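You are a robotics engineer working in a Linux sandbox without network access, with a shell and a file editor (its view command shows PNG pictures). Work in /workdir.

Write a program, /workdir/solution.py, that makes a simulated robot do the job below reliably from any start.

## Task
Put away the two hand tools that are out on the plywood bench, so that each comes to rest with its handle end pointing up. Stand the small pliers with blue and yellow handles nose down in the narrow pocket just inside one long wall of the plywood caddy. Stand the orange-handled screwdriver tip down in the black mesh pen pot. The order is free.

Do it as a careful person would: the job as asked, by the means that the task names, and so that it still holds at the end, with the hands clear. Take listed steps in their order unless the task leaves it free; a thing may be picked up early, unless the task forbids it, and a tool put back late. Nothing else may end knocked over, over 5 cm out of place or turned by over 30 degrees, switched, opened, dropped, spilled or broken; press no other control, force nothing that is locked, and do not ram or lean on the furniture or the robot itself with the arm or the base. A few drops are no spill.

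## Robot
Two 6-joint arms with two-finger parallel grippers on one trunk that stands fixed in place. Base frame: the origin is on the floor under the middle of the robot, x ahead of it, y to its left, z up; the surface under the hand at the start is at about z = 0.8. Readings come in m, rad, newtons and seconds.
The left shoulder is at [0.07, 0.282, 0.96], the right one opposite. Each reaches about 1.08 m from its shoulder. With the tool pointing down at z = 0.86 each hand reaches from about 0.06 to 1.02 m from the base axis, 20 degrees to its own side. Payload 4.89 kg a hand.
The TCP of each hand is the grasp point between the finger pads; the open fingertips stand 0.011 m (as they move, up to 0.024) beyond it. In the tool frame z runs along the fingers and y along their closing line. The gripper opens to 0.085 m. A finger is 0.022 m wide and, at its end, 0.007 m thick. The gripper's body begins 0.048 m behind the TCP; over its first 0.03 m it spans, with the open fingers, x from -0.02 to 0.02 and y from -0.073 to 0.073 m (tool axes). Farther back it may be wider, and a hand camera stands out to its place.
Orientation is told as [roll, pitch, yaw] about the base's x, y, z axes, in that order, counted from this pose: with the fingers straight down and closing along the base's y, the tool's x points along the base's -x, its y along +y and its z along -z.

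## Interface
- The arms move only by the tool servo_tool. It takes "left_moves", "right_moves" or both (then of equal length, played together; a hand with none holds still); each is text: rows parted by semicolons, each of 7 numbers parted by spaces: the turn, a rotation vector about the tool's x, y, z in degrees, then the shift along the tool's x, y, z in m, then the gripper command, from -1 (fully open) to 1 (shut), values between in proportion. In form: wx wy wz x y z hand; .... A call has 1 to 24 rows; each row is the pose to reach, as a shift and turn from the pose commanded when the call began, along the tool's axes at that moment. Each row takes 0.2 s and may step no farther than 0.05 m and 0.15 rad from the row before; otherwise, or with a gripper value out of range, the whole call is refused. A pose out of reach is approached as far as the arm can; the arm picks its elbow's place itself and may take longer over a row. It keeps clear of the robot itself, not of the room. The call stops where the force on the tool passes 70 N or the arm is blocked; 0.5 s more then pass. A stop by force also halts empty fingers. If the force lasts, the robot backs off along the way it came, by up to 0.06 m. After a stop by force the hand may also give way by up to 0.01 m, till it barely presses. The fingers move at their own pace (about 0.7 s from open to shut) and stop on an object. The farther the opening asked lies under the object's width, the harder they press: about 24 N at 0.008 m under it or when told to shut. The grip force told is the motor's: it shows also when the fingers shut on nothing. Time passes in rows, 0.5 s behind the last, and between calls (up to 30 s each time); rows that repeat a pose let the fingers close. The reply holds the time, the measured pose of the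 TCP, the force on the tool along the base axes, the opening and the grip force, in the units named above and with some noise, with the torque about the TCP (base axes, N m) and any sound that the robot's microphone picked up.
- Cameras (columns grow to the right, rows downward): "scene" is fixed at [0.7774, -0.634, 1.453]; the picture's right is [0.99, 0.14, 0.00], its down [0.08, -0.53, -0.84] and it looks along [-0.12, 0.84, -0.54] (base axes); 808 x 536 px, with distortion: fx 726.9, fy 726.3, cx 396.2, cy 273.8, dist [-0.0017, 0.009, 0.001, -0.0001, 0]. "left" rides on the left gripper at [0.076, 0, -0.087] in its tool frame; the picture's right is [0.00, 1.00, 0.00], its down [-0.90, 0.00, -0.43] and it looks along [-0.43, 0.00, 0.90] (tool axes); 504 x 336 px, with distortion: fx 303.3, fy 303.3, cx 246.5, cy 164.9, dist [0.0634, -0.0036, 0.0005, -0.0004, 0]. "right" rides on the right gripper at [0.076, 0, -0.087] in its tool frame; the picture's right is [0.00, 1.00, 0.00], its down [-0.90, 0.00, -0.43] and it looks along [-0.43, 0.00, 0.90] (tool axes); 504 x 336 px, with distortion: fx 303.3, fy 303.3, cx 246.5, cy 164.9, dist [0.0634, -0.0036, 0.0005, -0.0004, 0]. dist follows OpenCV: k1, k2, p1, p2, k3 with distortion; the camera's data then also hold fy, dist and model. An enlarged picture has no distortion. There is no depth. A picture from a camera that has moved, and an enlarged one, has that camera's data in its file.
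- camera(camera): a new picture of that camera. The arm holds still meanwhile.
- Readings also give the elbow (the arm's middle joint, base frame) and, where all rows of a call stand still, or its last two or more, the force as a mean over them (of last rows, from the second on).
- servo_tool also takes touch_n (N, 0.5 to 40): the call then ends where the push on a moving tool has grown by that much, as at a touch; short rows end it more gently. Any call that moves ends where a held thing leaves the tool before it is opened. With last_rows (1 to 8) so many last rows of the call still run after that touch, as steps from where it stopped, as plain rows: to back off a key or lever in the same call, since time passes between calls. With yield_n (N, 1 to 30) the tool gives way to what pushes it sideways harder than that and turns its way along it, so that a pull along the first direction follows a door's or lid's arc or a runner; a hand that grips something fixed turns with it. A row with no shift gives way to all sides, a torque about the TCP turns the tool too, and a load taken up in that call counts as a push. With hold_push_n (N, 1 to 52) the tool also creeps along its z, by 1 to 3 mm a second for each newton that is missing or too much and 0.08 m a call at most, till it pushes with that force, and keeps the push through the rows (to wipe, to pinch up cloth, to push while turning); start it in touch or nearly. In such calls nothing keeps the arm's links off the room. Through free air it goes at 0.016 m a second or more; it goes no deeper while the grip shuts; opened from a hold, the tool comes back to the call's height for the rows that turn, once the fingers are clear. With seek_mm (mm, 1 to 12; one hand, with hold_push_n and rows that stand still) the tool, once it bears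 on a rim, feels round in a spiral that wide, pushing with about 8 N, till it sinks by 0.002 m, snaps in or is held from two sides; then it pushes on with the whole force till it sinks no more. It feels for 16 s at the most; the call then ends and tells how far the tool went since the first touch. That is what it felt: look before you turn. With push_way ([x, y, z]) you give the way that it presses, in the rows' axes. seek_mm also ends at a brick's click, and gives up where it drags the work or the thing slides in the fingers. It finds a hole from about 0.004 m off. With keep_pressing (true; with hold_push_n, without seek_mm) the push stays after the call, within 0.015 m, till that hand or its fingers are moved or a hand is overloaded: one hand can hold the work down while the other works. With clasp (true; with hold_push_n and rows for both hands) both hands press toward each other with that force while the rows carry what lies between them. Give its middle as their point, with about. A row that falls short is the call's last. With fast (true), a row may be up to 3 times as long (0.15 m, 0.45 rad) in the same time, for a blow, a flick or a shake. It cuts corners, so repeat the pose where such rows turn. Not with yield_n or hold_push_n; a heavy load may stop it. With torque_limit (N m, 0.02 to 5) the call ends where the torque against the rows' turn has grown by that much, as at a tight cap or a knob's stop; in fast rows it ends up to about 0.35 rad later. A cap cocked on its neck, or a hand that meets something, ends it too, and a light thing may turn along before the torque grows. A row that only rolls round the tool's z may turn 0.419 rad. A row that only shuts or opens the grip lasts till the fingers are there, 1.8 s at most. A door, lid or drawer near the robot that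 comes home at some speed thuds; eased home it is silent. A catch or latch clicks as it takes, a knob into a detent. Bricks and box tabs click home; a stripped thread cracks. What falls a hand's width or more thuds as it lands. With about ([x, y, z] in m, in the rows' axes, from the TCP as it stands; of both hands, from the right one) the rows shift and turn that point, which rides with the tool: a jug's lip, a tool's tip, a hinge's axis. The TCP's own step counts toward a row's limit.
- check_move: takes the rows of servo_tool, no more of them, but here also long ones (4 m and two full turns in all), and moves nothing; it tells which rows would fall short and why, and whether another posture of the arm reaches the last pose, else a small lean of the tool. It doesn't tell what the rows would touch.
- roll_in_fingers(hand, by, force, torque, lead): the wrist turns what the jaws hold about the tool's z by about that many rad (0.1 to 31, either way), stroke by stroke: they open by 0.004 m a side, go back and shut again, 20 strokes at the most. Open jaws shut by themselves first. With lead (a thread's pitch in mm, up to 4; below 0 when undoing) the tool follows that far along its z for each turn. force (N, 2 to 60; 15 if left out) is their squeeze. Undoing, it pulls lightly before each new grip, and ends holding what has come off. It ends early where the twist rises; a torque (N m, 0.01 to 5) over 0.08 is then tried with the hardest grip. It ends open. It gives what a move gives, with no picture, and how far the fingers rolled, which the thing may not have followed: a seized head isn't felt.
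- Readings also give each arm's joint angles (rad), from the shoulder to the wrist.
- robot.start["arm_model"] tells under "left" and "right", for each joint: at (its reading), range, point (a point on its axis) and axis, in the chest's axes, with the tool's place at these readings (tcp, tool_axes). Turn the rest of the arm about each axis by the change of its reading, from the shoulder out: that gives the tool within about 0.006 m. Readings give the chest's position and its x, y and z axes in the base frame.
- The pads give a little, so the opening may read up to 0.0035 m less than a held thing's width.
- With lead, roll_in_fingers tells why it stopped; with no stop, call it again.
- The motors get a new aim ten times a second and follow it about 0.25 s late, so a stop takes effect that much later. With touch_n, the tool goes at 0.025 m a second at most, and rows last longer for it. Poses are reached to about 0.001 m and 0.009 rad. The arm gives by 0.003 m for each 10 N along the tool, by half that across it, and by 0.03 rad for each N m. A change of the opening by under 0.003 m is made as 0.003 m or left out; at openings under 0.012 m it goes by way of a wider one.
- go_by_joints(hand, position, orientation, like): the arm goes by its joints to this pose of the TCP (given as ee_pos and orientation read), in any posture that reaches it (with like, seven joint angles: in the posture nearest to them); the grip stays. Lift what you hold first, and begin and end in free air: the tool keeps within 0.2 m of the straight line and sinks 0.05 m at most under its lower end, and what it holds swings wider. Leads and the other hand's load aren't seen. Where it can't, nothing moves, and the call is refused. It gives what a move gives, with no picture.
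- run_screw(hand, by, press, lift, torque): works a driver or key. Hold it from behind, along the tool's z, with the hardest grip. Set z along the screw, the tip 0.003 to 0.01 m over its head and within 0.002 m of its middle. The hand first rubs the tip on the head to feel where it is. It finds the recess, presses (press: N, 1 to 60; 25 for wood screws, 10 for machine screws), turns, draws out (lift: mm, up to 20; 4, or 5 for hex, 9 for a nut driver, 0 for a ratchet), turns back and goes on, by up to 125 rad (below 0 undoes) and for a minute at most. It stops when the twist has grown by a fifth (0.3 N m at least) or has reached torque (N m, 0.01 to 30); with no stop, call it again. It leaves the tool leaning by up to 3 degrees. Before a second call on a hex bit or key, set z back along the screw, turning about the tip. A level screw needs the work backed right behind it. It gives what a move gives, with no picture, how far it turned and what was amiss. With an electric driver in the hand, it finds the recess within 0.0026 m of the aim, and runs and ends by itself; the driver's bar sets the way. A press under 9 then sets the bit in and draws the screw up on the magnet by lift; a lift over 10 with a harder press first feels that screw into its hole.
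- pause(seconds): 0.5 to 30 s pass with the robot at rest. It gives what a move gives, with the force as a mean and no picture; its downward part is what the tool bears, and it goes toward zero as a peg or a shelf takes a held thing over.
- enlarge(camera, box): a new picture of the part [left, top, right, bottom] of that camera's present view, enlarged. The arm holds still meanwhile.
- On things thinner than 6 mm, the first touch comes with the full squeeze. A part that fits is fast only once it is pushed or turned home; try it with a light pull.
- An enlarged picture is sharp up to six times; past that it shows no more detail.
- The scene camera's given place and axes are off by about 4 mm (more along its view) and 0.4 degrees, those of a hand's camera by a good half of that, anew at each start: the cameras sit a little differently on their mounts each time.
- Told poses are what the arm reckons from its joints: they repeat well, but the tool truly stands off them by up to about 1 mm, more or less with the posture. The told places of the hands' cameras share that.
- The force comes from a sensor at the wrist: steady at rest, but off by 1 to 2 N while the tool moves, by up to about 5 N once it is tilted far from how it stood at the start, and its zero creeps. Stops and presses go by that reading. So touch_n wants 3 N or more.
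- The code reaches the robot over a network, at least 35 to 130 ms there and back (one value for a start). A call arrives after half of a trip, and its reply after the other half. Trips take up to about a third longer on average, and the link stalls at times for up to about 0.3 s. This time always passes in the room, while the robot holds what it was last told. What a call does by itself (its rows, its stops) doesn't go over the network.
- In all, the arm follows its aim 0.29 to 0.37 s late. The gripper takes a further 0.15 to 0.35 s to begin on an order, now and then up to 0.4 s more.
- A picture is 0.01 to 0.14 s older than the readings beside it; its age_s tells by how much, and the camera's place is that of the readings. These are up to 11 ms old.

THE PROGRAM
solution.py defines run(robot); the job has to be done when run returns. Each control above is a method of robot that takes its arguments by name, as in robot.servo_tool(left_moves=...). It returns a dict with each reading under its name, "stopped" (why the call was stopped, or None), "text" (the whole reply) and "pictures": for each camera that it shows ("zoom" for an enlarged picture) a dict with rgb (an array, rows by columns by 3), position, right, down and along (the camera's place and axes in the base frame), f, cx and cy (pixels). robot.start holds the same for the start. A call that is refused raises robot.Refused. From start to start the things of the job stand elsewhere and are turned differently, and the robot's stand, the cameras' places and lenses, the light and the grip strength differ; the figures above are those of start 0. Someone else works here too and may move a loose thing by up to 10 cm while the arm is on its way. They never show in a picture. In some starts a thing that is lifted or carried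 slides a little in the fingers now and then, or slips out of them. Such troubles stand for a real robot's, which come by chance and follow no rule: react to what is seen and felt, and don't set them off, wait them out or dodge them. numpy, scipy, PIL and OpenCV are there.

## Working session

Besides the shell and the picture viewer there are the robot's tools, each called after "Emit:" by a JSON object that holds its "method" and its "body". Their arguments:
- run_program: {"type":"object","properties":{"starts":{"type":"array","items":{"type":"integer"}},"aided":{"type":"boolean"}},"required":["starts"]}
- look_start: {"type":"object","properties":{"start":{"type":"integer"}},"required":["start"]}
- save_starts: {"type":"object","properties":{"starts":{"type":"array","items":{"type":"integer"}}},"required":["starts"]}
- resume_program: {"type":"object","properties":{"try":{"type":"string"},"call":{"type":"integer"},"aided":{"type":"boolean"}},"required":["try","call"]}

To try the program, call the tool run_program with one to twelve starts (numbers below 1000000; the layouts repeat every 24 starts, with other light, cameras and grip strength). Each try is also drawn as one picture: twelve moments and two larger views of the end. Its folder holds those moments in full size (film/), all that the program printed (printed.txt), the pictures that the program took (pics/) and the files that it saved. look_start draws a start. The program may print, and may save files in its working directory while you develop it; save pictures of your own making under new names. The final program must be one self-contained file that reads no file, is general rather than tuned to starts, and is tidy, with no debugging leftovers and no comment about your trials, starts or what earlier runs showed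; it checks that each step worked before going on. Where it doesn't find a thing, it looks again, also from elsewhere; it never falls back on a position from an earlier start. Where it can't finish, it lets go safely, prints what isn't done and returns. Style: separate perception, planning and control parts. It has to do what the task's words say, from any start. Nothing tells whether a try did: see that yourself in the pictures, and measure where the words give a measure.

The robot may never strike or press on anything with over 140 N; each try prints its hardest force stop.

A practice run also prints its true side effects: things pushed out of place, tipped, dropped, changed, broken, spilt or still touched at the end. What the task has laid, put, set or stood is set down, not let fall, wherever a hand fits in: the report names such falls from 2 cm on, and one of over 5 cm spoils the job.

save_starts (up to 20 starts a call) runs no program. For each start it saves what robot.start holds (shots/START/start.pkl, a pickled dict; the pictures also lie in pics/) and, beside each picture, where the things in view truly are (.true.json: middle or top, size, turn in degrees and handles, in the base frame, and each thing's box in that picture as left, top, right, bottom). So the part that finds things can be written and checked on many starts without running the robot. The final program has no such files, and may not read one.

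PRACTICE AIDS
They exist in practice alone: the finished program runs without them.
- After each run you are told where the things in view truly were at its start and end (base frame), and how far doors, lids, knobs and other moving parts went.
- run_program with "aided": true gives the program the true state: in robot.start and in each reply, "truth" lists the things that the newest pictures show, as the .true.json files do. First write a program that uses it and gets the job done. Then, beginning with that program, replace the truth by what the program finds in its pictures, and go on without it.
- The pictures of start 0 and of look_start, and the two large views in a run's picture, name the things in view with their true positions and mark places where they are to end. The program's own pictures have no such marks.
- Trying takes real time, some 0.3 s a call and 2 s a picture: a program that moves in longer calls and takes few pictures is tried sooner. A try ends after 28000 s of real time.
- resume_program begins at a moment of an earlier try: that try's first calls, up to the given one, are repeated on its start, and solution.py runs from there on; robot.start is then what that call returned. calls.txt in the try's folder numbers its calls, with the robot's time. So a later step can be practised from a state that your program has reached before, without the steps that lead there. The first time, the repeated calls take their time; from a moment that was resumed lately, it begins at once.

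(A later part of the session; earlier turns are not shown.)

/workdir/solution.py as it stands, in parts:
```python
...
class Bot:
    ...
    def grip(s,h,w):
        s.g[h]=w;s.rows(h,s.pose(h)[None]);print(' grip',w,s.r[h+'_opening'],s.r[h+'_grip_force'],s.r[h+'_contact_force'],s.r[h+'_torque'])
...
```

```bash
cd /workdir; cat src/d_control.py; ls . dev runs
```

```text
# ======================================================================================
# Control
# ======================================================================================

class Setback(Exception):
    """A step did not work out; the job goes on from a fresh look at the bench."""


class Body:
    """The robot's readings, moves and pictures."""

    ROWS, SETTLING_ROWS = 22, 2

    def __init__(self, robot):
        self.robot, self.readings = robot, robot.start
        self.arms = {hand: Arm(robot.start, hand) for hand in HANDS}
        self.asked_opening = dict.fromkeys(HANDS, FULL_OPENING)
        self.bench_colours = {}

    def pose(self, hand):
        return read_pose(self.readings, hand)

    def opening(self, hand):
        return self.readings[hand + "_opening"]

    def is_holding(self, hand):
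        return self.asked_opening[hand] == 0 and self.opening(hand) > 0.004

    def spheres(self, hand):
        arm = self.arms[hand]
        centres, radii, _ = arm.spheres(np.array(self.readings[hand + "_joint angles"])[None, arm.joints])
        return np.vstack([np.c_[centres[0], radii], moved_spheres(self.pose(hand), hand_spheres(self.opening(hand)))])

    def view(self, camera):
        view = View(self.robot.camera(camera=camera)["pictures"][camera], self.bench_colours.get(camera))
        self.bench_colours[camera] = view.bench_colour
        return view.behind(np.vstack([self.spheres(hand) for hand in HANDS]))

    def send(self, hand, poses, **options):
        """One call that takes the hand through the poses. Returns why it was stopped, if it was."""
        steps = inverse(self.pose(hand)) @ poses
        rows = np.c_[rotation_vector(steps) / DEG, steps[:, :3, 3],
                     np.full(len(steps), 1 - 2 * self.asked_opening[hand] / FULL_OPENING)]
        text = ";".join(" ".join(f"{value:.5f}" for value in row) for row in rows)
        try:
            self.readings = self.robot.servo_tool(**{hand + "_moves": text}, **options)
        except self.robot.Refused as refusal:
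            raise Setback(f"the {hand} hand's move was refused: {refusal}") from refusal
        return self.readings["stopped"]

    def follow(self, hand, path, step=0.03, **options):
        """Take the hand along a path, by at most step a row. Returns why it was stopped, if it was."""
        path = np.concatenate([self.pose(hand)[None], path])
        distance, angle = gap_between(path[:-1], path[1:])
        progress = np.r_[0, np.cumsum(np.maximum(distance / step, angle / min(0.12, 12 * step)) + 1e-6)]
        poses = []
        for goal in np.linspace(0, progress[-1], int(np.ceil(progress[-1])) + 1)[1:]:
            i = min(np.searchsorted(progress, goal, "right"), len(path) - 1)
            poses.append(between(path[i - 1], path[i], (goal - progress[i - 1]) / (progress[i] - progress[i - 1])))
        for first in range(0, len(poses), self.ROWS):
            rows = poses[first:first + self.ROWS]
            stopped = self.send(hand, np.array(rows + rows[-1:] * self.SETTLING_ROWS), **options)
            if stopped:
                return stopped
            distance, angle = gap_between(self.pose(hand), rows[-1])
            if distance > 0.006 or angle > 0.04:
                return "it fell short of its goal"
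        return None

    def move(self, hand, path, step=0.03, **options):
        """Like follow, for a move that has to get through."""
        stopped = self.follow(hand, path, step, **options)
        if stopped:
            raise Setback(f"the {hand} hand's move ended early: {stopped}")

    def set_opening(self, hand, opening):
        self.asked_opening[hand] = opening
        self.send(hand, self.pose(hand)[None])


class Job:
    """Puts the tools away, looking before and after each step."""

    ATTEMPTS = 6

    def __init__(self, robot):
        self.body = Body(robot)
        self.poses = {}
        self.clutter = np.zeros((0, 4))
        self.wall = shift(2 * X)
        self.carried = {}       # hand: (tool, its pose in the hand's frame)

    def space(self, hand, without=None):
        things = [moved_spheres(pose, thing.spheres) for thing, pose in self.poses.items() if thing is not without]
        others = [swollen(self.body.spheres(other), 0.02) for other in HANDS if other != hand]
        return Space(self.body.arms[hand], things + others + [self.clutter], self.wall)

    def is_done(self, tool):
        return tool in self.poses and tool.home in self.poses and is_home(tool, self.poses[tool], self.poses[tool.home])

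    # Looking round

    def take_up(self, hand, viewpoint):
        """Bring an empty hand to a viewpoint. Returns whether there was a way."""
        start, goal = self.body.pose(hand), viewing_pose(self.body.arms[hand], viewpoint)
        if max(gap_between(start, goal)) < 0.01:
            return True
        path, _ = plan_route(self.space(hand), start, goal, self.body.opening(hand))
        if path is not None:
            self.body.move(hand, path)
        return path is not None

    def park(self):
        for hand in HANDS:
            if not self.take_up(hand, VIEWPOINTS[0]):
                raise Setback(f"the {hand} hand has no clear way back")

    def recognise(self, views):
        fits = {thing: find_on_bench(thing, views) for thing in (CADDY, POT)}
        for tool in TOOLS:
            found = [find_on_bench(tool, views)]
            if fits[tool.home]:
                found.append(find_among(tool, seats(tool, fits[tool.home].pose), views))
            fits[tool] = max(filter(None, found), key=lambda fit: fit.support, default=None)
        self.poses = {thing: fit.pose for thing, fit in fits.items() if fit}
        if CADDY in self.poses:
            self.wall = self.poses[CADDY] @ shift(CADDY_X[1] * X)

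    def survey(self):
        """Find the tools, their homes and the clutter, from more viewpoints while one of them is missing."""
        self.park()
        scene, views = self.body.view("scene"), [self.body.view(hand) for hand in HANDS]
        if CADDY not in self.poses:
            self.recognise(views + [scene])
        for viewpoint in VIEWPOINTS[1:]:
            views += [self.body.view(hand) for hand in HANDS if self.take_up(hand, viewpoint)]
            self.recognise(views + [scene])
            if len(self.poses) == len(APPEARANCES):
                break
        self.clutter = find_clutter(views, [moved_spheres(pose, thing.spheres) for thing, pose in self.poses.items()])
        self.park()

    # Taking a tool

    def choose_pick(self, tool):
        targets = seats(tool, self.poses[tool.home])
        starts = {hand: self.body.pose(hand) for hand in HANDS}
        pick = plan_pick({hand: self.space(hand, tool) for hand in HANDS}, starts, tool, self.poses[tool], targets,
                         entry_height(tool))
        if pick is None:
            raise Setback(f"no clear way to take the {tool.name} to the {tool.home.name}")
        return pick

    def look_closely(self, hand, tool, pose, tolerance):
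        """The tool's pose as the hand's camera sees it, if it still is where it was."""
        fit = find_again(tool, pose, [self.body.view(hand)])
        if fit is None or displacement(tool.spheres, pose, fit.pose) > tolerance:
            raise Setback(f"the {tool.name} is not where it was seen before")
        return fit.pose

    def take(self, tool):
        """Grip the tool and lift it. Returns the hand."""
        pick = self.choose_pick(tool)
        hand, grip, body = pick.hand, pick.grip, self.body
        body.set_opening(hand, grip.opening)
        body.move(hand, pick.route)
        pose = self.poses[tool] = self.look_closely(hand, tool, pick.pose, 0.02)
        if pick_clearance(self.space(hand, tool), tool, pose, grip) < -0.003:
            raise Setback(f"too little room round the {tool.name}")
        before, on, _ = pick_poses(pose, grip)
        stopped = body.follow(hand, [before, on], 0.005, touch_n=5)
        if gap_between(body.pose(hand), on)[0] > 0.004:
            raise Setback(f"the hand did not get to the {tool.name}: {stopped}")
        self.look_closely(hand, tool, pose, 0.012)
        self.carried[hand] = tool, inverse(body.pose(hand)) @ pose
        body.set_opening(hand, 0)
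        if abs(body.opening(hand) - tool.width) > 0.004:
            body.set_opening(hand, grip.opening)
            raise Setback(f"the fingers did not close on the handle of the {tool.name}")
        del self.poses[tool]
        self.lift(hand)
        return hand

    def lift(self, hand):
        """Straight up, until the hand and its load hang free."""
        tool, held = self.carried[hand]
        poses = shift(np.arange(0.03, 0.14, 0.01)[:, None] * Z) @ self.body.pose(hand)
        free = self.space(hand).clearance(poses, tool.width, load_of(tool, held))
        self.body.move(hand, poses[[np.argmax(free > 0.001)]], 0.01)

    # Putting it in

    def look_at_load(self, hand, views):
        tool, held = self.carried[hand]
        fit = find_in_hand(tool, self.body.pose(hand), held, views) if self.body.is_holding(hand) else None
        if fit is None:
            raise Setback(f"the {tool.name} is no longer held as it was gripped")
        self.carried[hand] = tool, inverse(self.body.pose(hand)) @ fit.pose
        return fit.pose

    def look_before_lowering(self, hand):
        """Update where the load and its home are. Returns the load's pose.

        The pocket leaves the pliers only 2 mm a side, so one camera measures both and its own error cancels.
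        """
        tool, _ = self.carried[hand]
        views = [self.body.view(camera) for camera in ([hand] if tool is PLIERS else [*HANDS, "scene"])]
        pose = self.look_at_load(hand, views)
        views = [view.behind(moved_spheres(pose, tool.spheres)) for view in views]
        if tool is PLIERS:
            fit = find_pocket(self.poses[CADDY], views[0])
        else:
            fit = find_again(POT, self.poses[POT], views) or find_on_bench(POT, views)
        if fit is None:
            raise Setback(f"the {tool.home.name} is not in sight")
        self.poses[tool.home] = fit.pose
        return pose

    def carry(self, hand, targets, height):
        """Bring the load above the best of the target poses. Returns that one's number."""
        tool, held = self.carried[hand]
        number, path = plan_carry(self.space(hand), self.body.pose(hand), tool, held, targets, height)
        if path is None:
            raise Setback(f"no clear way to carry the {tool.name}")
        self.body.move(hand, path)
        return number

    def insert(self, hand):
        """Line the load up above its home and lower it in stages until it stands on the floor there."""
        body, (tool, _) = self.body, self.carried[hand]
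        heights = (entry_height(tool), 0.018, -0.006)
        stage, number = 0, self.carry(hand, seats(tool, self.poses[tool.home]), heights[0])
        for _ in range(14):
            pose = self.look_before_lowering(hand)
            targets = seats(tool, self.poses[tool.home])
            goal = targets[number] @ inverse(self.carried[hand][1])
            height = pose[2, 3] - targets[number, 2, 3]
            error = displacement(tool.spheres, pose, shift(height * Z) @ targets[number])
            if error > 0.025 or self.space(hand).clearance(goal[None], tool.width)[0] < -0.001:
                if stage:
                    self.lift(hand)
                stage, number = 0, self.carry(hand, targets, heights[0])
                continue
            stage += error < tool.play * (2 - stage)
            path = shift(np.outer([height, heights[stage]], Z)) @ goal
            touched = body.follow(hand, path, 0.001 if stage == 2 else 0.005, touch_n=3.5)
            if not body.is_holding(hand):
                raise Setback(f"the {tool.name} left the fingers")
            left_to_go = body.pose(hand)[2, 3] - goal[2, 3]
            if left_to_go < 0.007:
                return
            if touched:
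                stage = int(left_to_go < heights[1])
                body.move(hand, [shift(0.008 * Z) @ body.pose(hand)], 0.005)
        raise Setback(f"the {tool.name} would not go into the {tool.home.name}")

    def release(self, hand):
        """Open a little, draw back, and open wide."""
        tool, held = self.carried.pop(hand)
        self.poses[tool] = self.body.pose(hand) @ held
        self.body.set_opening(hand, max(self.body.opening(hand), tool.width) + RELEASE_PLAY)
        self.body.move(hand, place_poses(self.body.pose(hand), 0)[-1:], 0.01)

    def put_away(self, tool):
        for thing in (tool, tool.home):
            if thing not in self.poses:
                raise Setback(f"the {thing.name} was not found")
        hand = self.take(tool)
        self.look_at_load(hand, [self.body.view(hand)])
        self.insert(hand)
        self.release(hand)

    # After a setback

    def lay_down(self, hand):
        """Lower the load onto a free part of the bench, or else where it is, and let go."""
        tool, _ = self.carried[hand]
        try:
            self.lift(hand)
            self.carry(hand, spare_places(tool), 0.03)
        except Setback as setback:
            print(setback)
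        if self.body.is_holding(hand):
            pose = self.body.pose(hand)
            self.body.follow(hand, [shift((BENCH_Z - pose[2, 3]) * Z) @ pose], 0.003, touch_n=3.5)
            self.release(hand)

    def recover(self):
        """Leave both hands empty and out from among the things."""
        for hand in HANDS:
            if self.body.is_holding(hand):
                self.lay_down(hand)
            self.carried.pop(hand, None)
            pose = self.body.pose(hand)
            if pose[2, 3] < BENCH_Z + 0.13:
                self.body.follow(hand, [shift(0.06 * unit(Z - pose[:3, 2])) @ pose], 0.01)

    def do(self):
        """Work until both tools are seen in their homes or the attempts are used up."""
        attempts = dict.fromkeys(TOOLS, 0)
        for _ in range(len(TOOLS) * self.ATTEMPTS + 2):
            try:
                self.survey()
                tools = [tool for tool in TOOLS if not self.is_done(tool) and attempts[tool] < self.ATTEMPTS]
                if not tools:
                    return
                attempts[tools[0]] += 1
                self.put_away(tools[0])
            except Setback as setback:
                print(setback)
                with contextlib.suppress(Setback):
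                    self.recover()


def run(robot):
    job = Job(robot)
    job.do()
    for tool in TOOLS:
        done = job.is_done(tool)
        print(f"{'Done' if done else 'NOT done'}: the {tool.name} in the {tool.home.name}.")
.:
dev
pics
runs
shots
solution.py
src
start0

dev:
aided1.py
base.py
ex1.py
ex2.py
load.py
m1.png
m2.png
mont.py
rect.py
snaps.py
t_caddy.py
t_close.py
t_clutter.py
t_col.py
t_dbg.py
t_ev.py
t_find.py
t_fitmodel.py
t_kin.py
t_plan.py
t_view.py
truth.py
vis.py

runs:
002_start1
004_start2
005_start4
006_start2
007_start24
007_start25
007_start27
007_start28
007_start29
007_start31
007_start33
007_start35
007_start39
007_start43
007_start45
007_start46
```

```bash
cd /workdir; cat dev/load.py dev/truth.py dev/vis.py; ls runs/007_start24 runs/007_start24/* | head -50; cat runs/007_start24/printed.txt | head -40
```

```text
import pickle,json,time,sys,os
sys.path.insert(0,'/workdir/dev')
from mont import montage
for f in ['src/a_geometry.py','src/b_perception.py','src/c_planning.py','src/d_control.py','dev/truth.py']:
    if os.path.exists('/workdir/'+f): exec(compile(open('/workdir/'+f).read(),f,'exec'))
np.set_printoptions(precision=4,suppress=True,linewidth=160)
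def shot(s):
    st=pickle.load(open(f'/workdir/shots/{s}/start.pkl','rb'));T={}
    for c in ['scene','left','right']: T.update(true_things(json.load(open(f'/workdir/shots/{s}/pics/000_{c}.true.json'))['things']))
    return st,T
def true_things(things):
    return {t['name']:t for t in things}
def true_pose(thing,T):
    if thing is PLIERS:
        t=T['small pliers'];h=T['pliers handle'];yaw=np.radians(t['yaw'])
        if abs(t['tilt'])<20:
            p=np.array(h['pivot']);return shift([p[0],p[1],p[2]-0.036])@turn(Z,yaw-np.pi/2)
        return None
    if thing is SCREWDRIVER:
        t=T['cross screwdriver'];c=np.array(t['centre']);yaw=np.radians(t['yaw']);a=np.array([np.cos(yaw),np.sin(yaw),0])
        p=c+0.102*a
        return shift([p[0],p[1],BENCH_Z])@turn(Z,yaw+np.pi)@SCREWDRIVER.lying
    if thing is POT:
        c=T['pen pot']['centre'];return shift([c[0],c[1],BENCH_Z])
    if thing is CADDY:
        if 'front pocket of the caddy' in T:
            c=T['front pocket of the caddy']['top'];return shift([c[0],c[1],BENCH_Z])
        c=T['laptop']['centre'];return shift([c[0]+0.363,c[1]+0.3545,BENCH_Z])
def box_pts(c,h,top):
    g=lattice(np.arange(c[0]-h[0],c[0]+h[0]+1e-4,0.005),np.arange(c[1]-h[1],c[1]+h[1]+1e-4,0.005),np.arange(top,0.8,-0.01))
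    return g
def true_clutter(caddy):
    o=caddy[:3,3]-[0.917,0.018,0]
    P=np.vstack([box_pts(o+[0.66,0.28,0],[0.045,0.03],0.832),box_pts(o+[0.86,0.3,0],[0.0125,0.0125],0.897),box_pts(o+[0.9,0.385,0],[0.035,0.035],0.895),box_pts(o+[0.99,0.38,0],[0.035,0.035],0.895),box_pts(o+[0.554,-0.337,0],[0.109,0.155],0.817)])
    return with_radius(P,0.003)
def robot_spheres(arms,readings,own=None):
    out=[]
    for h in HANDS:
        q=np.array(readings[h+'_joint angles'])[arms[h].joints]
        c,r,_=arms[h].spheres(q[None]);out.append(np.c_[c[0],r])
        hs=hand_spheres(readings[h+'_opening']);out.append(moved_spheres(read_pose(readings,h),hs))
    return np.vstack(out)
def mkview(pic,arms,readings,bench=None):
    v=View(pic,bench).behind(robot_spheres(arms,readings));v.rgb=pic['rgb']
    if 'dist' in pic:
        K=lambda fy:np.array([[v.f,0,v.centre[0]],[0,fy,v.centre[1]],[0,0,1]])
        v.rgb=cv2.undistort(np.ascontiguousarray(pic['rgb']),K(pic['fy']),np.array(pic['dist']),None,K(v.f))
    return v
def draw(v,items,gain=1.3,crop=None,size=(378,252),text=''):
    im=np.uint8(np.clip(v.rgb[...,::-1]*gain,0,255)).copy()
    im[(v.blocked<9)]=im[(v.blocked<9)]*0.7+np.array([40,0,40])
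    for thing,pose in items:
        for colour,px,n,d in outline(thing,pose,v,np.zeros(2)):
            im[px[:,1].astype(int),px[:,0].astype(int)]=(0,255,0) if colour in('dark','caddy') else (0,0,255) if colour in ('blue','lit') else (255,0,255)
    if crop is not None:
        b=v.box_round(crop)
        if b: im=im[b[1]:b[3],b[0]:b[2]]
    im=cv2.resize(im,size,interpolation=cv2.INTER_AREA if im.shape[1]>size[0] else cv2.INTER_NEAREST);cv2.putText(im,text,(4,14),0,0.45,(0,0,255),1)
    return im
def err(thing,a,b):
    if thing is PLIERS:
        b=min([b,b@turn(Z,np.pi)],key=lambda x:gap_between(a,x)[1])
    m=thing.spheres[:,:3].mean(0)[None] if thing is not CADDY else np.array([[0,0,0.066]])
    d=(transform(a,m)-transform(b,m))[0]*1000
    rv=rotation_vector(a@inverse(b))/DEG
    if thing is POT: rv*=0
    if thing is SCREWDRIVER: rv=np.cross(b[:3,2],a[:3,2])/DEG
    return np.r_[d,rv].round(1)
runs/007_start24/01_park.pkl
runs/007_start24/02_park.pkl
runs/007_start24/03_hover.pkl
runs/007_start24/04_pre.pkl
runs/007_start24/05_on.pkl
runs/007_start24/06_lift.pkl
runs/007_start24/07_entry.pkl
runs/007_start24/08_entry.pkl
runs/007_start24/09_entry.pkl
runs/007_start24/10_half.pkl
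runs/007_start24/11_seat.pkl
runs/007_start24/12_open.pkl
runs/007_start24/13_back.pkl
runs/007_start24/14_done.pkl
runs/007_start24/15_done.pkl
runs/007_start24/16_done.pkl
runs/007_start24/17_hover.pkl
runs/007_start24/18_pre.pkl
runs/007_start24/19_on.pkl
runs/007_start24/20_lift.pkl
runs/007_start24/21_entry.pkl
runs/007_start24/22_entry.pkl
runs/007_start24/23_entry.pkl
runs/007_start24/24_half.pkl
runs/007_start24/25_seat.pkl
runs/007_start24/26_open.pkl
runs/007_start24/27_back.pkl
runs/007_start24/28_done.pkl
runs/007_start24/29_done.pkl
runs/007_start24/30_done.pkl
runs/007_start24/31_end.pkl
runs/007_start24/calls.txt
runs/007_start24/film.png
runs/007_start24/log.txt
runs/007_start24/printed.txt
runs/007_start24/solution.py

runs/007_start24:
01_park.pkl
02_park.pkl
03_hover.pkl
04_pre.pkl
05_on.pkl
06_lift.pkl
07_entry.pkl
08_entry.pkl
09_entry.pkl
10_half.pkl
11_seat.pkl
12_open.pkl
```

```bash
cd /workdir; cat > dev/wrap.py <<'EOF'


# ---- dev wrapper ----
import pickle as _pk, time as _tm, traceback as _tb
np.set_printoptions(precision=4, suppress=True, linewidth=160)
_LOG = []
_REC = []
def _log(*a):
    _LOG.append(" ".join(str(x) for x in a))
def _short(p):
    return f"{np.round(p[:3,3],4)} z{np.round(p[:3,2],3)} y{np.round(p[:3,1],3)}"
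class _Spy:
    def __init__(self, robot):
        self._r = robot; self.start = robot.start; self.Refused = robot.Refused
        _REC.append(("start", {}, robot.start))
    def __getattr__(self, name):
        f = getattr(self._r, name)
        def call(**k):
            try:
                r = f(**k)
            except self.Refused as e:
                _log("   REFUSED", name, e); raise
            _REC.append((name, k, r))
            if name == "servo_tool":
                h = "left" if "left_moves" in k else "right"
                _log(f"   [{len(_REC)-1}] t={r['t']:.1f} {h} rows={k[h+'_moves'].count(';')+1} pos={np.round(r[h+'_ee_pos'],4)} open={r[h+'_opening']} F={r[h+'_contact_force']} stop={r['stopped']}", 'SOUND' if 'sound' in r['text'].lower() else '')
            else:
                _log(f"   [{len(_REC)-1}] {name} {k}")
            return r
        return call
def _wrap_fit(name):
    f = globals()[name]
    def g(*a, **k):
        t = _tm.process_time(); r = f(*a, **k)
        what = getattr(a[0], "name", "")
        _log(f"  {name} {what}:", "None" if r is None else f"sup={r.support:.2f} ext={r.extent:.2f} {_short(r.pose)}", f"({_tm.process_time()-t:.1f}s)")
        return r
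    globals()[name] = g
for _n in ("find_on_bench", "find_among", "find_again", "find_in_hand", "find_pocket"):
    _wrap_fit(_n)
def _wrap_method(name):
    f = getattr(Job, name)
    def g(self, *a, **k):
        _log(f"{name}", [getattr(x, "name", x) for x in a if isinstance(x, (str, Thing))])
        t = _tm.process_time()
        try:
            r = f(self, *a, **k)
        except Setback as e:
            _log(f" SETBACK in {name}: {e}"); raise
        if isinstance(r, Pick):
            _log(f"  pick {r.hand} cost={r.cost:.2f} pen={r.grip.penalty:.2f} open={r.grip.opening:.3f} grip={_short(r.grip.in_tool)} ({_tm.process_time()-t:.1f}s)")
        return r
    setattr(Job, name, g)
for _n in ("survey", "choose_pick", "take", "carry", "insert", "release", "lay_down", "recover", "lift"):
    if hasattr(Job, _n): _wrap_method(_n)
_run = run
def run(robot):
    try:
        _run(_Spy(robot))
    except Exception:
        _log(_tb.format_exc()); print(_tb.format_exc())
    finally:
        if not getattr(robot, "replay", False):
            open("log.txt", "w").write("\n".join(_LOG) + "\n")
            _pk.dump(_REC, open("rec.pkl", "wb"))
EOF
cat > build.sh <<'EOF'
#!/bin/bash
cd /workdir
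cat src/a_geometry.py src/b_perception.py src/c_planning.py src/d_control.py > solution.py
if [ "$1" != final ]; then cat dev/wrap.py >> solution.py; fi
python -m py_compile solution.py && echo built
EOF
chmod +x build.sh; ./build.sh; df -h /workdir | tail -1; du -sh runs
```

```text
built
/dev/vda        252G  2.2G   79G   3% /
716M	runs
```

Emit:
{"method": "run_program", "body": {"starts": [0], "aided": true}}

```text
start 0: the program ran to its end; ended at 153 s after 73 calls; force stops 0; side effects: none; picture: runs/008_start0/film.png
truly, at the start (base frame, m): small pliers middle [0.79, 0.05, 0.856], turned -95.0 degrees; cross screwdriver middle [0.616, 0.2, 0.815], turned -178.0 degrees; pen pot middle [0.866, -0.002, 0.849], turned -77.0 degrees; sponge middle [0.71, 0.33, 0.816]; full white filament spool middle [0.97, 0.42, 1.273], turned -90.0 degrees; laptop lid middle [0.604, -0.287, 0.813], turned to -0.0 degrees (shut 0.0, open 125.0); laptop middle [0.604, -0.287, 0.805], turned -90.0 degrees; pliers handle middle [0.792, 0.072, 0.872], turned to 0.0 degrees (shut 0.0, open 28.0); glue stick middle [0.91, 0.35, 0.848], turned -90.0 degrees; used print sheet middle [0.768, 0.525, 0.801], turned -90.0 degrees
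truly, at the end (base frame, m): small pliers middle [0.967, 0.061, 0.861], turned -90.0 degrees; cross screwdriver middle [0.904, -0.013, 0.904], turned 168.0 degrees; pen pot middle [0.874, -0.005, 0.849], turned -74.0 degrees; laptop lid middle [0.604, -0.287, 0.813], turned to -0.0 degrees (shut 0.0, open 125.0); laptop middle [0.604, -0.287, 0.805], turned -90.0 degrees
truly, parts that move: laptop lid turns from 0 (shut) to 125 (open) degrees: -0 at the start, -0 to -0 on the way, -0 at the end; pliers handle turns from 0 (shut) to 28 (open) degrees: 0 at the start, 0 to 0 on the way, 0 at the end
Done: the pliers in the caddy.
Done: the screwdriver in the pen pot.
```

```bash
cd /workdir; cat runs/008_start0/log.txt
```

```text
cat: runs/008_start0/log.txt: No such file or directory
```

View /workdir/runs/008_start0/film.png

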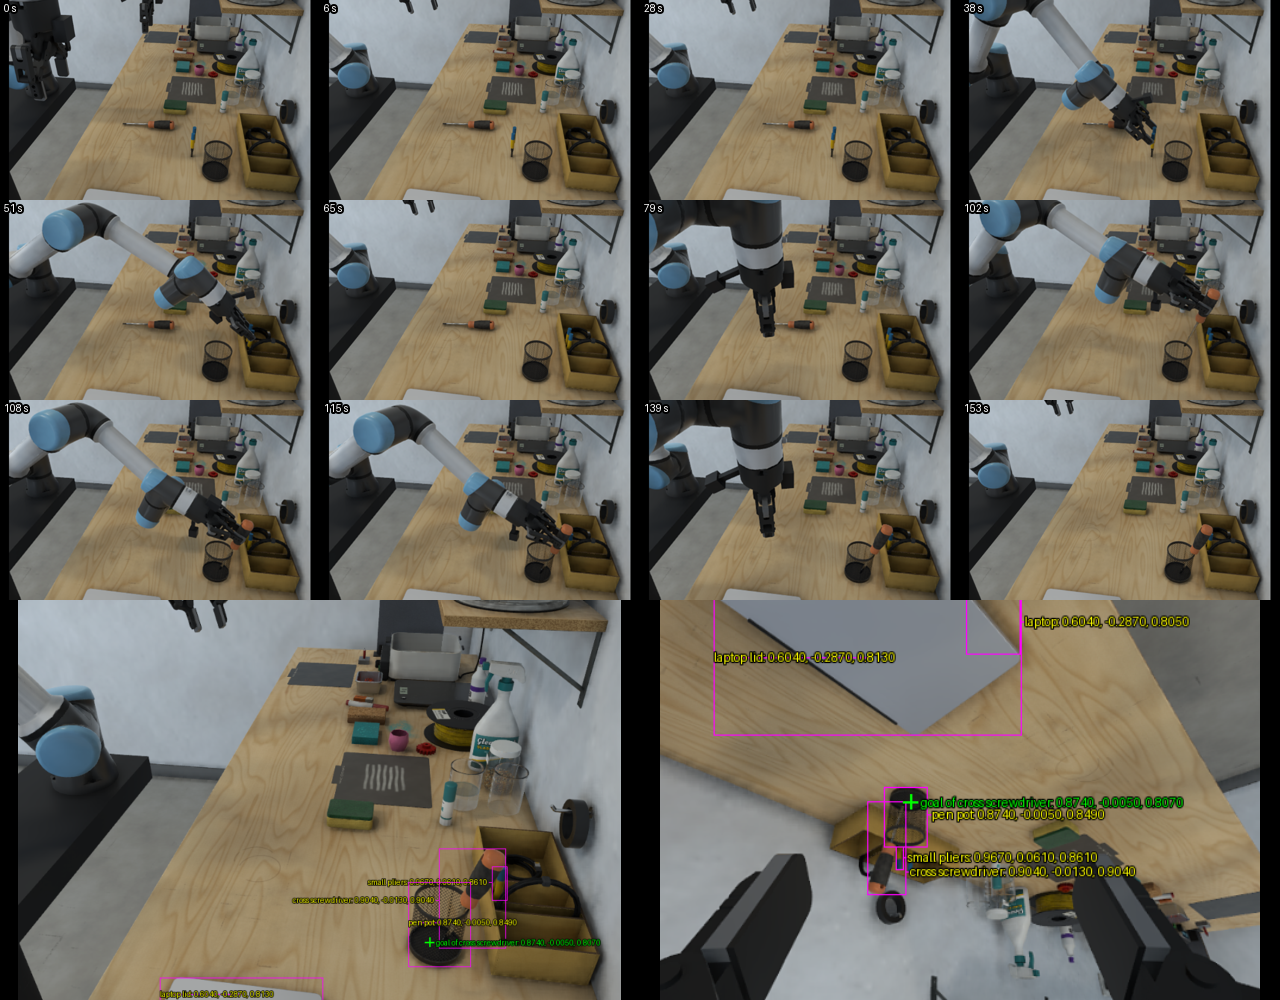

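```bash
cd /workdir; ls -la runs/008_start0 runs/008_start0/* | head -60; cat runs/008_start0/printed.txt; tail -30 runs/008_start0/solution.py; tail -20 dev/aided1.py
```

```text
-rw-r--r-- 1 agent agent    1417 Jan  1  1970 runs/008_start0/calls.txt
-rw-r--r-- 1 agent agent 1548843 Jan  1  1970 runs/008_start0/film.png
-rw-r--r-- 1 agent agent      69 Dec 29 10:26 runs/008_start0/printed.txt
-rw-r--r-- 1 agent agent   63166 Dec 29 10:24 runs/008_start0/solution.py

runs/008_start0:
total 1604
drwxr-xr-x  4 agent agent    4096 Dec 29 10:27 .
drwxr-xr-x 19 agent agent    4096 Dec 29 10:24 ..
-rw-r--r--  1 agent agent    1417 Jan  1  1970 calls.txt
drwxr-xr-x  2 agent agent    4096 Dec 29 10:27 film
-rw-r--r--  1 agent agent 1548843 Jan  1  1970 film.png
drwxr-xr-x  2 agent agent    4096 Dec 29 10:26 pics
-rw-r--r--  1 agent agent      69 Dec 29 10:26 printed.txt
-rw-r--r--  1 agent agent   63166 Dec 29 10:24 solution.py

runs/008_start0/film:
total 3188
drwxr-xr-x 2 agent agent   4096 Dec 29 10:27 .
drwxr-xr-x 4 agent agent   4096 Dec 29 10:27 ..
-rw-r--r-- 1 agent agent 276614 Jan  1  1970 00_0s.png
-rw-r--r-- 1 agent agent 276446 Jan  1  1970 01_6s.png
-rw-r--r-- 1 agent agent 261823 Jan  1  1970 02_28s.png
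-rw-r--r-- 1 agent agent 269622 Jan  1  1970 03_38s.png
-rw-r--r-- 1 agent agent 268218 Jan  1  1970 04_51s.png
-rw-r--r-- 1 agent agent 276193 Jan  1  1970 05_65s.png
-rw-r--r-- 1 agent agent 264074 Jan  1  1970 06_79s.png
-rw-r--r-- 1 agent agent 265842 Jan  1  1970 07_102s.png
-rw-r--r-- 1 agent agent 269876 Jan  1  1970 08_108s.png
-rw-r--r-- 1 agent agent 269362 Jan  1  1970 09_115s.png
-rw-r--r-- 1 agent agent 262309 Jan  1  1970 10_139s.png
-rw-r--r-- 1 agent agent 275437 Jan  1  1970 11_153s.png

runs/008_start0/pics:
total 9824
drwxr-xr-x 2 agent agent   4096 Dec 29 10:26 .
drwxr-xr-x 4 agent agent   4096 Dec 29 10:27 ..
-rw-r--r-- 1 agent agent    269 Jan  1  1970 000_left.json
-rw-r--r-- 1 agent agent 261580 Jan  1  1970 000_left.png
-rw-r--r-- 1 agent agent    274 Jan  1  1970 000_right.json
-rw-r--r-- 1 agent agent 178809 Jan  1  1970 000_right.png
-rw-r--r-- 1 agent agent    273 Jan  1  1970 000_scene.json
-rw-r--r-- 1 agent agent 501228 Jan  1  1970 000_scene.png
-rw-r--r-- 1 agent agent    273 Jan  1  1970 004_scene.json
-rw-r--r-- 1 agent agent 500608 Jan  1  1970 004_scene.png
-rw-r--r-- 1 agent agent    275 Jan  1  1970 005_left.json
-rw-r--r-- 1 agent agent 265134 Jan  1  1970 005_left.png
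-rw-r--r-- 1 agent agent    278 Jan  1  1970 006_right.json
-rw-r--r-- 1 agent agent 205011 Jan  1  1970 006_right.png
-rw-r--r-- 1 agent agent    277 Jan  1  1970 009_left.json
-rw-r--r-- 1 agent agent 260365 Jan  1  1970 009_left.png
-rw-r--r-- 1 agent agent    274 Jan  1  1970 011_right.json
-rw-r--r-- 1 agent agent 195193 Jan  1  1970 011_right.png
-rw-r--r-- 1 agent agent    280 Jan  1  1970 020_left.json
-rw-r--r-- 1 agent agent 262769 Jan  1  1970 020_left.png
-rw-r--r-- 1 agent agent    282 Jan  1  1970 023_left.json
-rw-r--r-- 1 agent agent 269954 Jan  1  1970 023_left.png
-rw-r--r-- 1 agent agent    282 Jan  1  1970 026_left.json
-rw-r--r-- 1 agent agent 265281 Jan  1  1970 026_left.png
-rw-r--r-- 1 agent agent    280 Jan  1  1970 029_left.json
Done: the pliers in the caddy.
Done: the screwdriver in the pen pot.
        _log(f"  {name} {what}:", "None" if r is None else f"sup={r.support:.2f} ext={r.extent:.2f} {_short(r.pose)}", f"({_tm.process_time()-t:.1f}s)")
        return r
    globals()[name] = g
for _n in ("find_on_bench", "find_among", "find_again", "find_in_hand", "find_pocket"):
    _wrap_fit(_n)
def _wrap_method(name):
    f = getattr(Job, name)
    def g(self, *a, **k):
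        _log(f"{name}", [getattr(x, "name", x) for x in a if isinstance(x, (str, Thing))])
        t = _tm.process_time()
        try:
            r = f(self, *a, **k)
        except Setback as e:
            _log(f" SETBACK in {name}: {e}"); raise
        if isinstance(r, Pick):
            _log(f"  pick {r.hand} cost={r.cost:.2f} pen={r.grip.penalty:.2f} open={r.grip.opening:.3f} grip={_short(r.grip.in_tool)} ({_tm.process_time()-t:.1f}s)")
        return r
    setattr(Job, name, g)
for _n in ("survey", "choose_pick", "take", "carry", "insert", "release", "lay_down", "recover", "lift"):
    if hasattr(Job, _n): _wrap_method(_n)
_run = run
def run(robot):
    try:
        _run(_Spy(robot))
    except Exception:
        _log(_tb.format_exc()); print(_tb.format_exc())
    finally:
        if not getattr(robot, "replay", False):
            open("log.txt", "w").write("\n".join(_LOG) + "\n")
            _pk.dump(_REC, open("rec.pkl", "wb"))
        b.show(*names[:2]);print('   nominal',(b.pose(h)@held)[:3].T,b.r[h+'_contact_force'],b.r[h+'_opening'])
        if ok:
            b.line(h,shift(0.018*Z)@on,step=0.005,touch_n=4);print(' down',(b.pose(h)[:3,3]-on[:3,3]),b.r[h+'_contact_force'])
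            b.snap('half',h,pts(tool,b.pose(h)@held),held)
            b.line(h,shift(-0.006*Z)@on,step=0.001,touch_n=3.5);print(' touch',(b.pose(h)[:3,3]-on[:3,3]),b.r[h+'_contact_force'])
            b.snap('seat','scene',pts(tool,seat),held);b.show(*names)
            b.grip(h,tool.width+RELEASE_PLAY);b.snap('open','scene',pts(tool,seat),held);b.show(*names)
            b.line(h,back,step=0.01);b.snap('back',h,pts(tool,seat),seat);b.show(*names)
            P[tool]=seat
        b.g[h]=0.085;goto(h,parking_pose(b.arms[h]))
        for cam in (*HANDS,'scene'): b.snap('done',cam,pts(tool,seat),seat)
        b.show(*names)
    robot.pause(seconds=10);b.snap('end','scene');b.show('small pliers','cross screwdriver','pen pot')
_run=run
def run(robot):
    import sys,traceback
    so=sys.stdout;sys.stdout=open('log.txt','w')
    try: _run(robot)
    except Exception: traceback.print_exc(file=sys.stdout);traceback.print_exc(file=so)
    finally: sys.stdout.close();sys.stdout=so
```

```bash
cd /workdir; sed -i 's/if not getattr(robot, "replay", False):/if not globals().get("_REPLAY"):/' dev/wrap.py; ./build.sh; cat runs/008_start0/calls.txt | tr '\n' ';' | cut -c1-1500
```

```text
built
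1 3.0 s servo_tool;2 5.9 s servo_tool;3 6.0 s camera;4 6.1 s camera;5 6.2 s camera;6 12.4 s servo_tool;7 12.4 s camera;8 15.4 s servo_tool;9 15.4 s camera;10 22.4 s servo_tool;11 25.4 s servo_tool;12 27.9 s servo_tool;13 33.4 s servo_tool;14 34.7 s servo_tool;15 34.7 s camera;16 38.5 s servo_tool;17 38.6 s camera;18 40.8 s servo_tool;19 42.7 s servo_tool;20 42.7 s camera;21 45.6 s servo_tool;22 45.6 s camera;23 47.2 s servo_tool;24 47.3 s camera;25 50.9 s servo_tool;26 50.9 s camera;27 55.8 s servo_tool;28 57.1 s servo_tool;29 59.4 s servo_tool;30 65.0 s servo_tool;31 65.1 s camera;32 65.2 s camera;33 65.3 s camera;34 68.3 s servo_tool;35 68.3 s camera;36 71.3 s servo_tool;37 71.4 s camera;38 78.8 s servo_tool;39 81.7 s servo_tool;40 85.5 s servo_tool;41 89.5 s servo_tool;42 89.6 s camera;43 93.2 s servo_tool;44 93.2 s camera;45 95.4 s servo_tool;46 97.3 s servo_tool;47 97.4 s camera;48 101.7 s servo_tool;49 101.7 s camera;50 101.8 s camera;51 101.8 s camera;52 108.2 s servo_tool;53 108.2 s camera;54 108.3 s camera;55 108.3 s camera;56 115.3 s servo_tool;57 116.5 s servo_tool;58 117.8 s servo_tool;59 120.1 s servo_tool;60 125.2 s servo_tool;61 125.3 s camera;62 125.4 s camera;63 125.5 s camera;64 128.5 s servo_tool;65 128.5 s camera;66 131.5 s servo_tool;67 131.6 s camera;68 138.7 s servo_tool;69 138.7 s camera;70 141.1 s servo_tool;71 141.1 s camera;72 150.4 s servo_tool;73 153.2 s servo_tool;
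```

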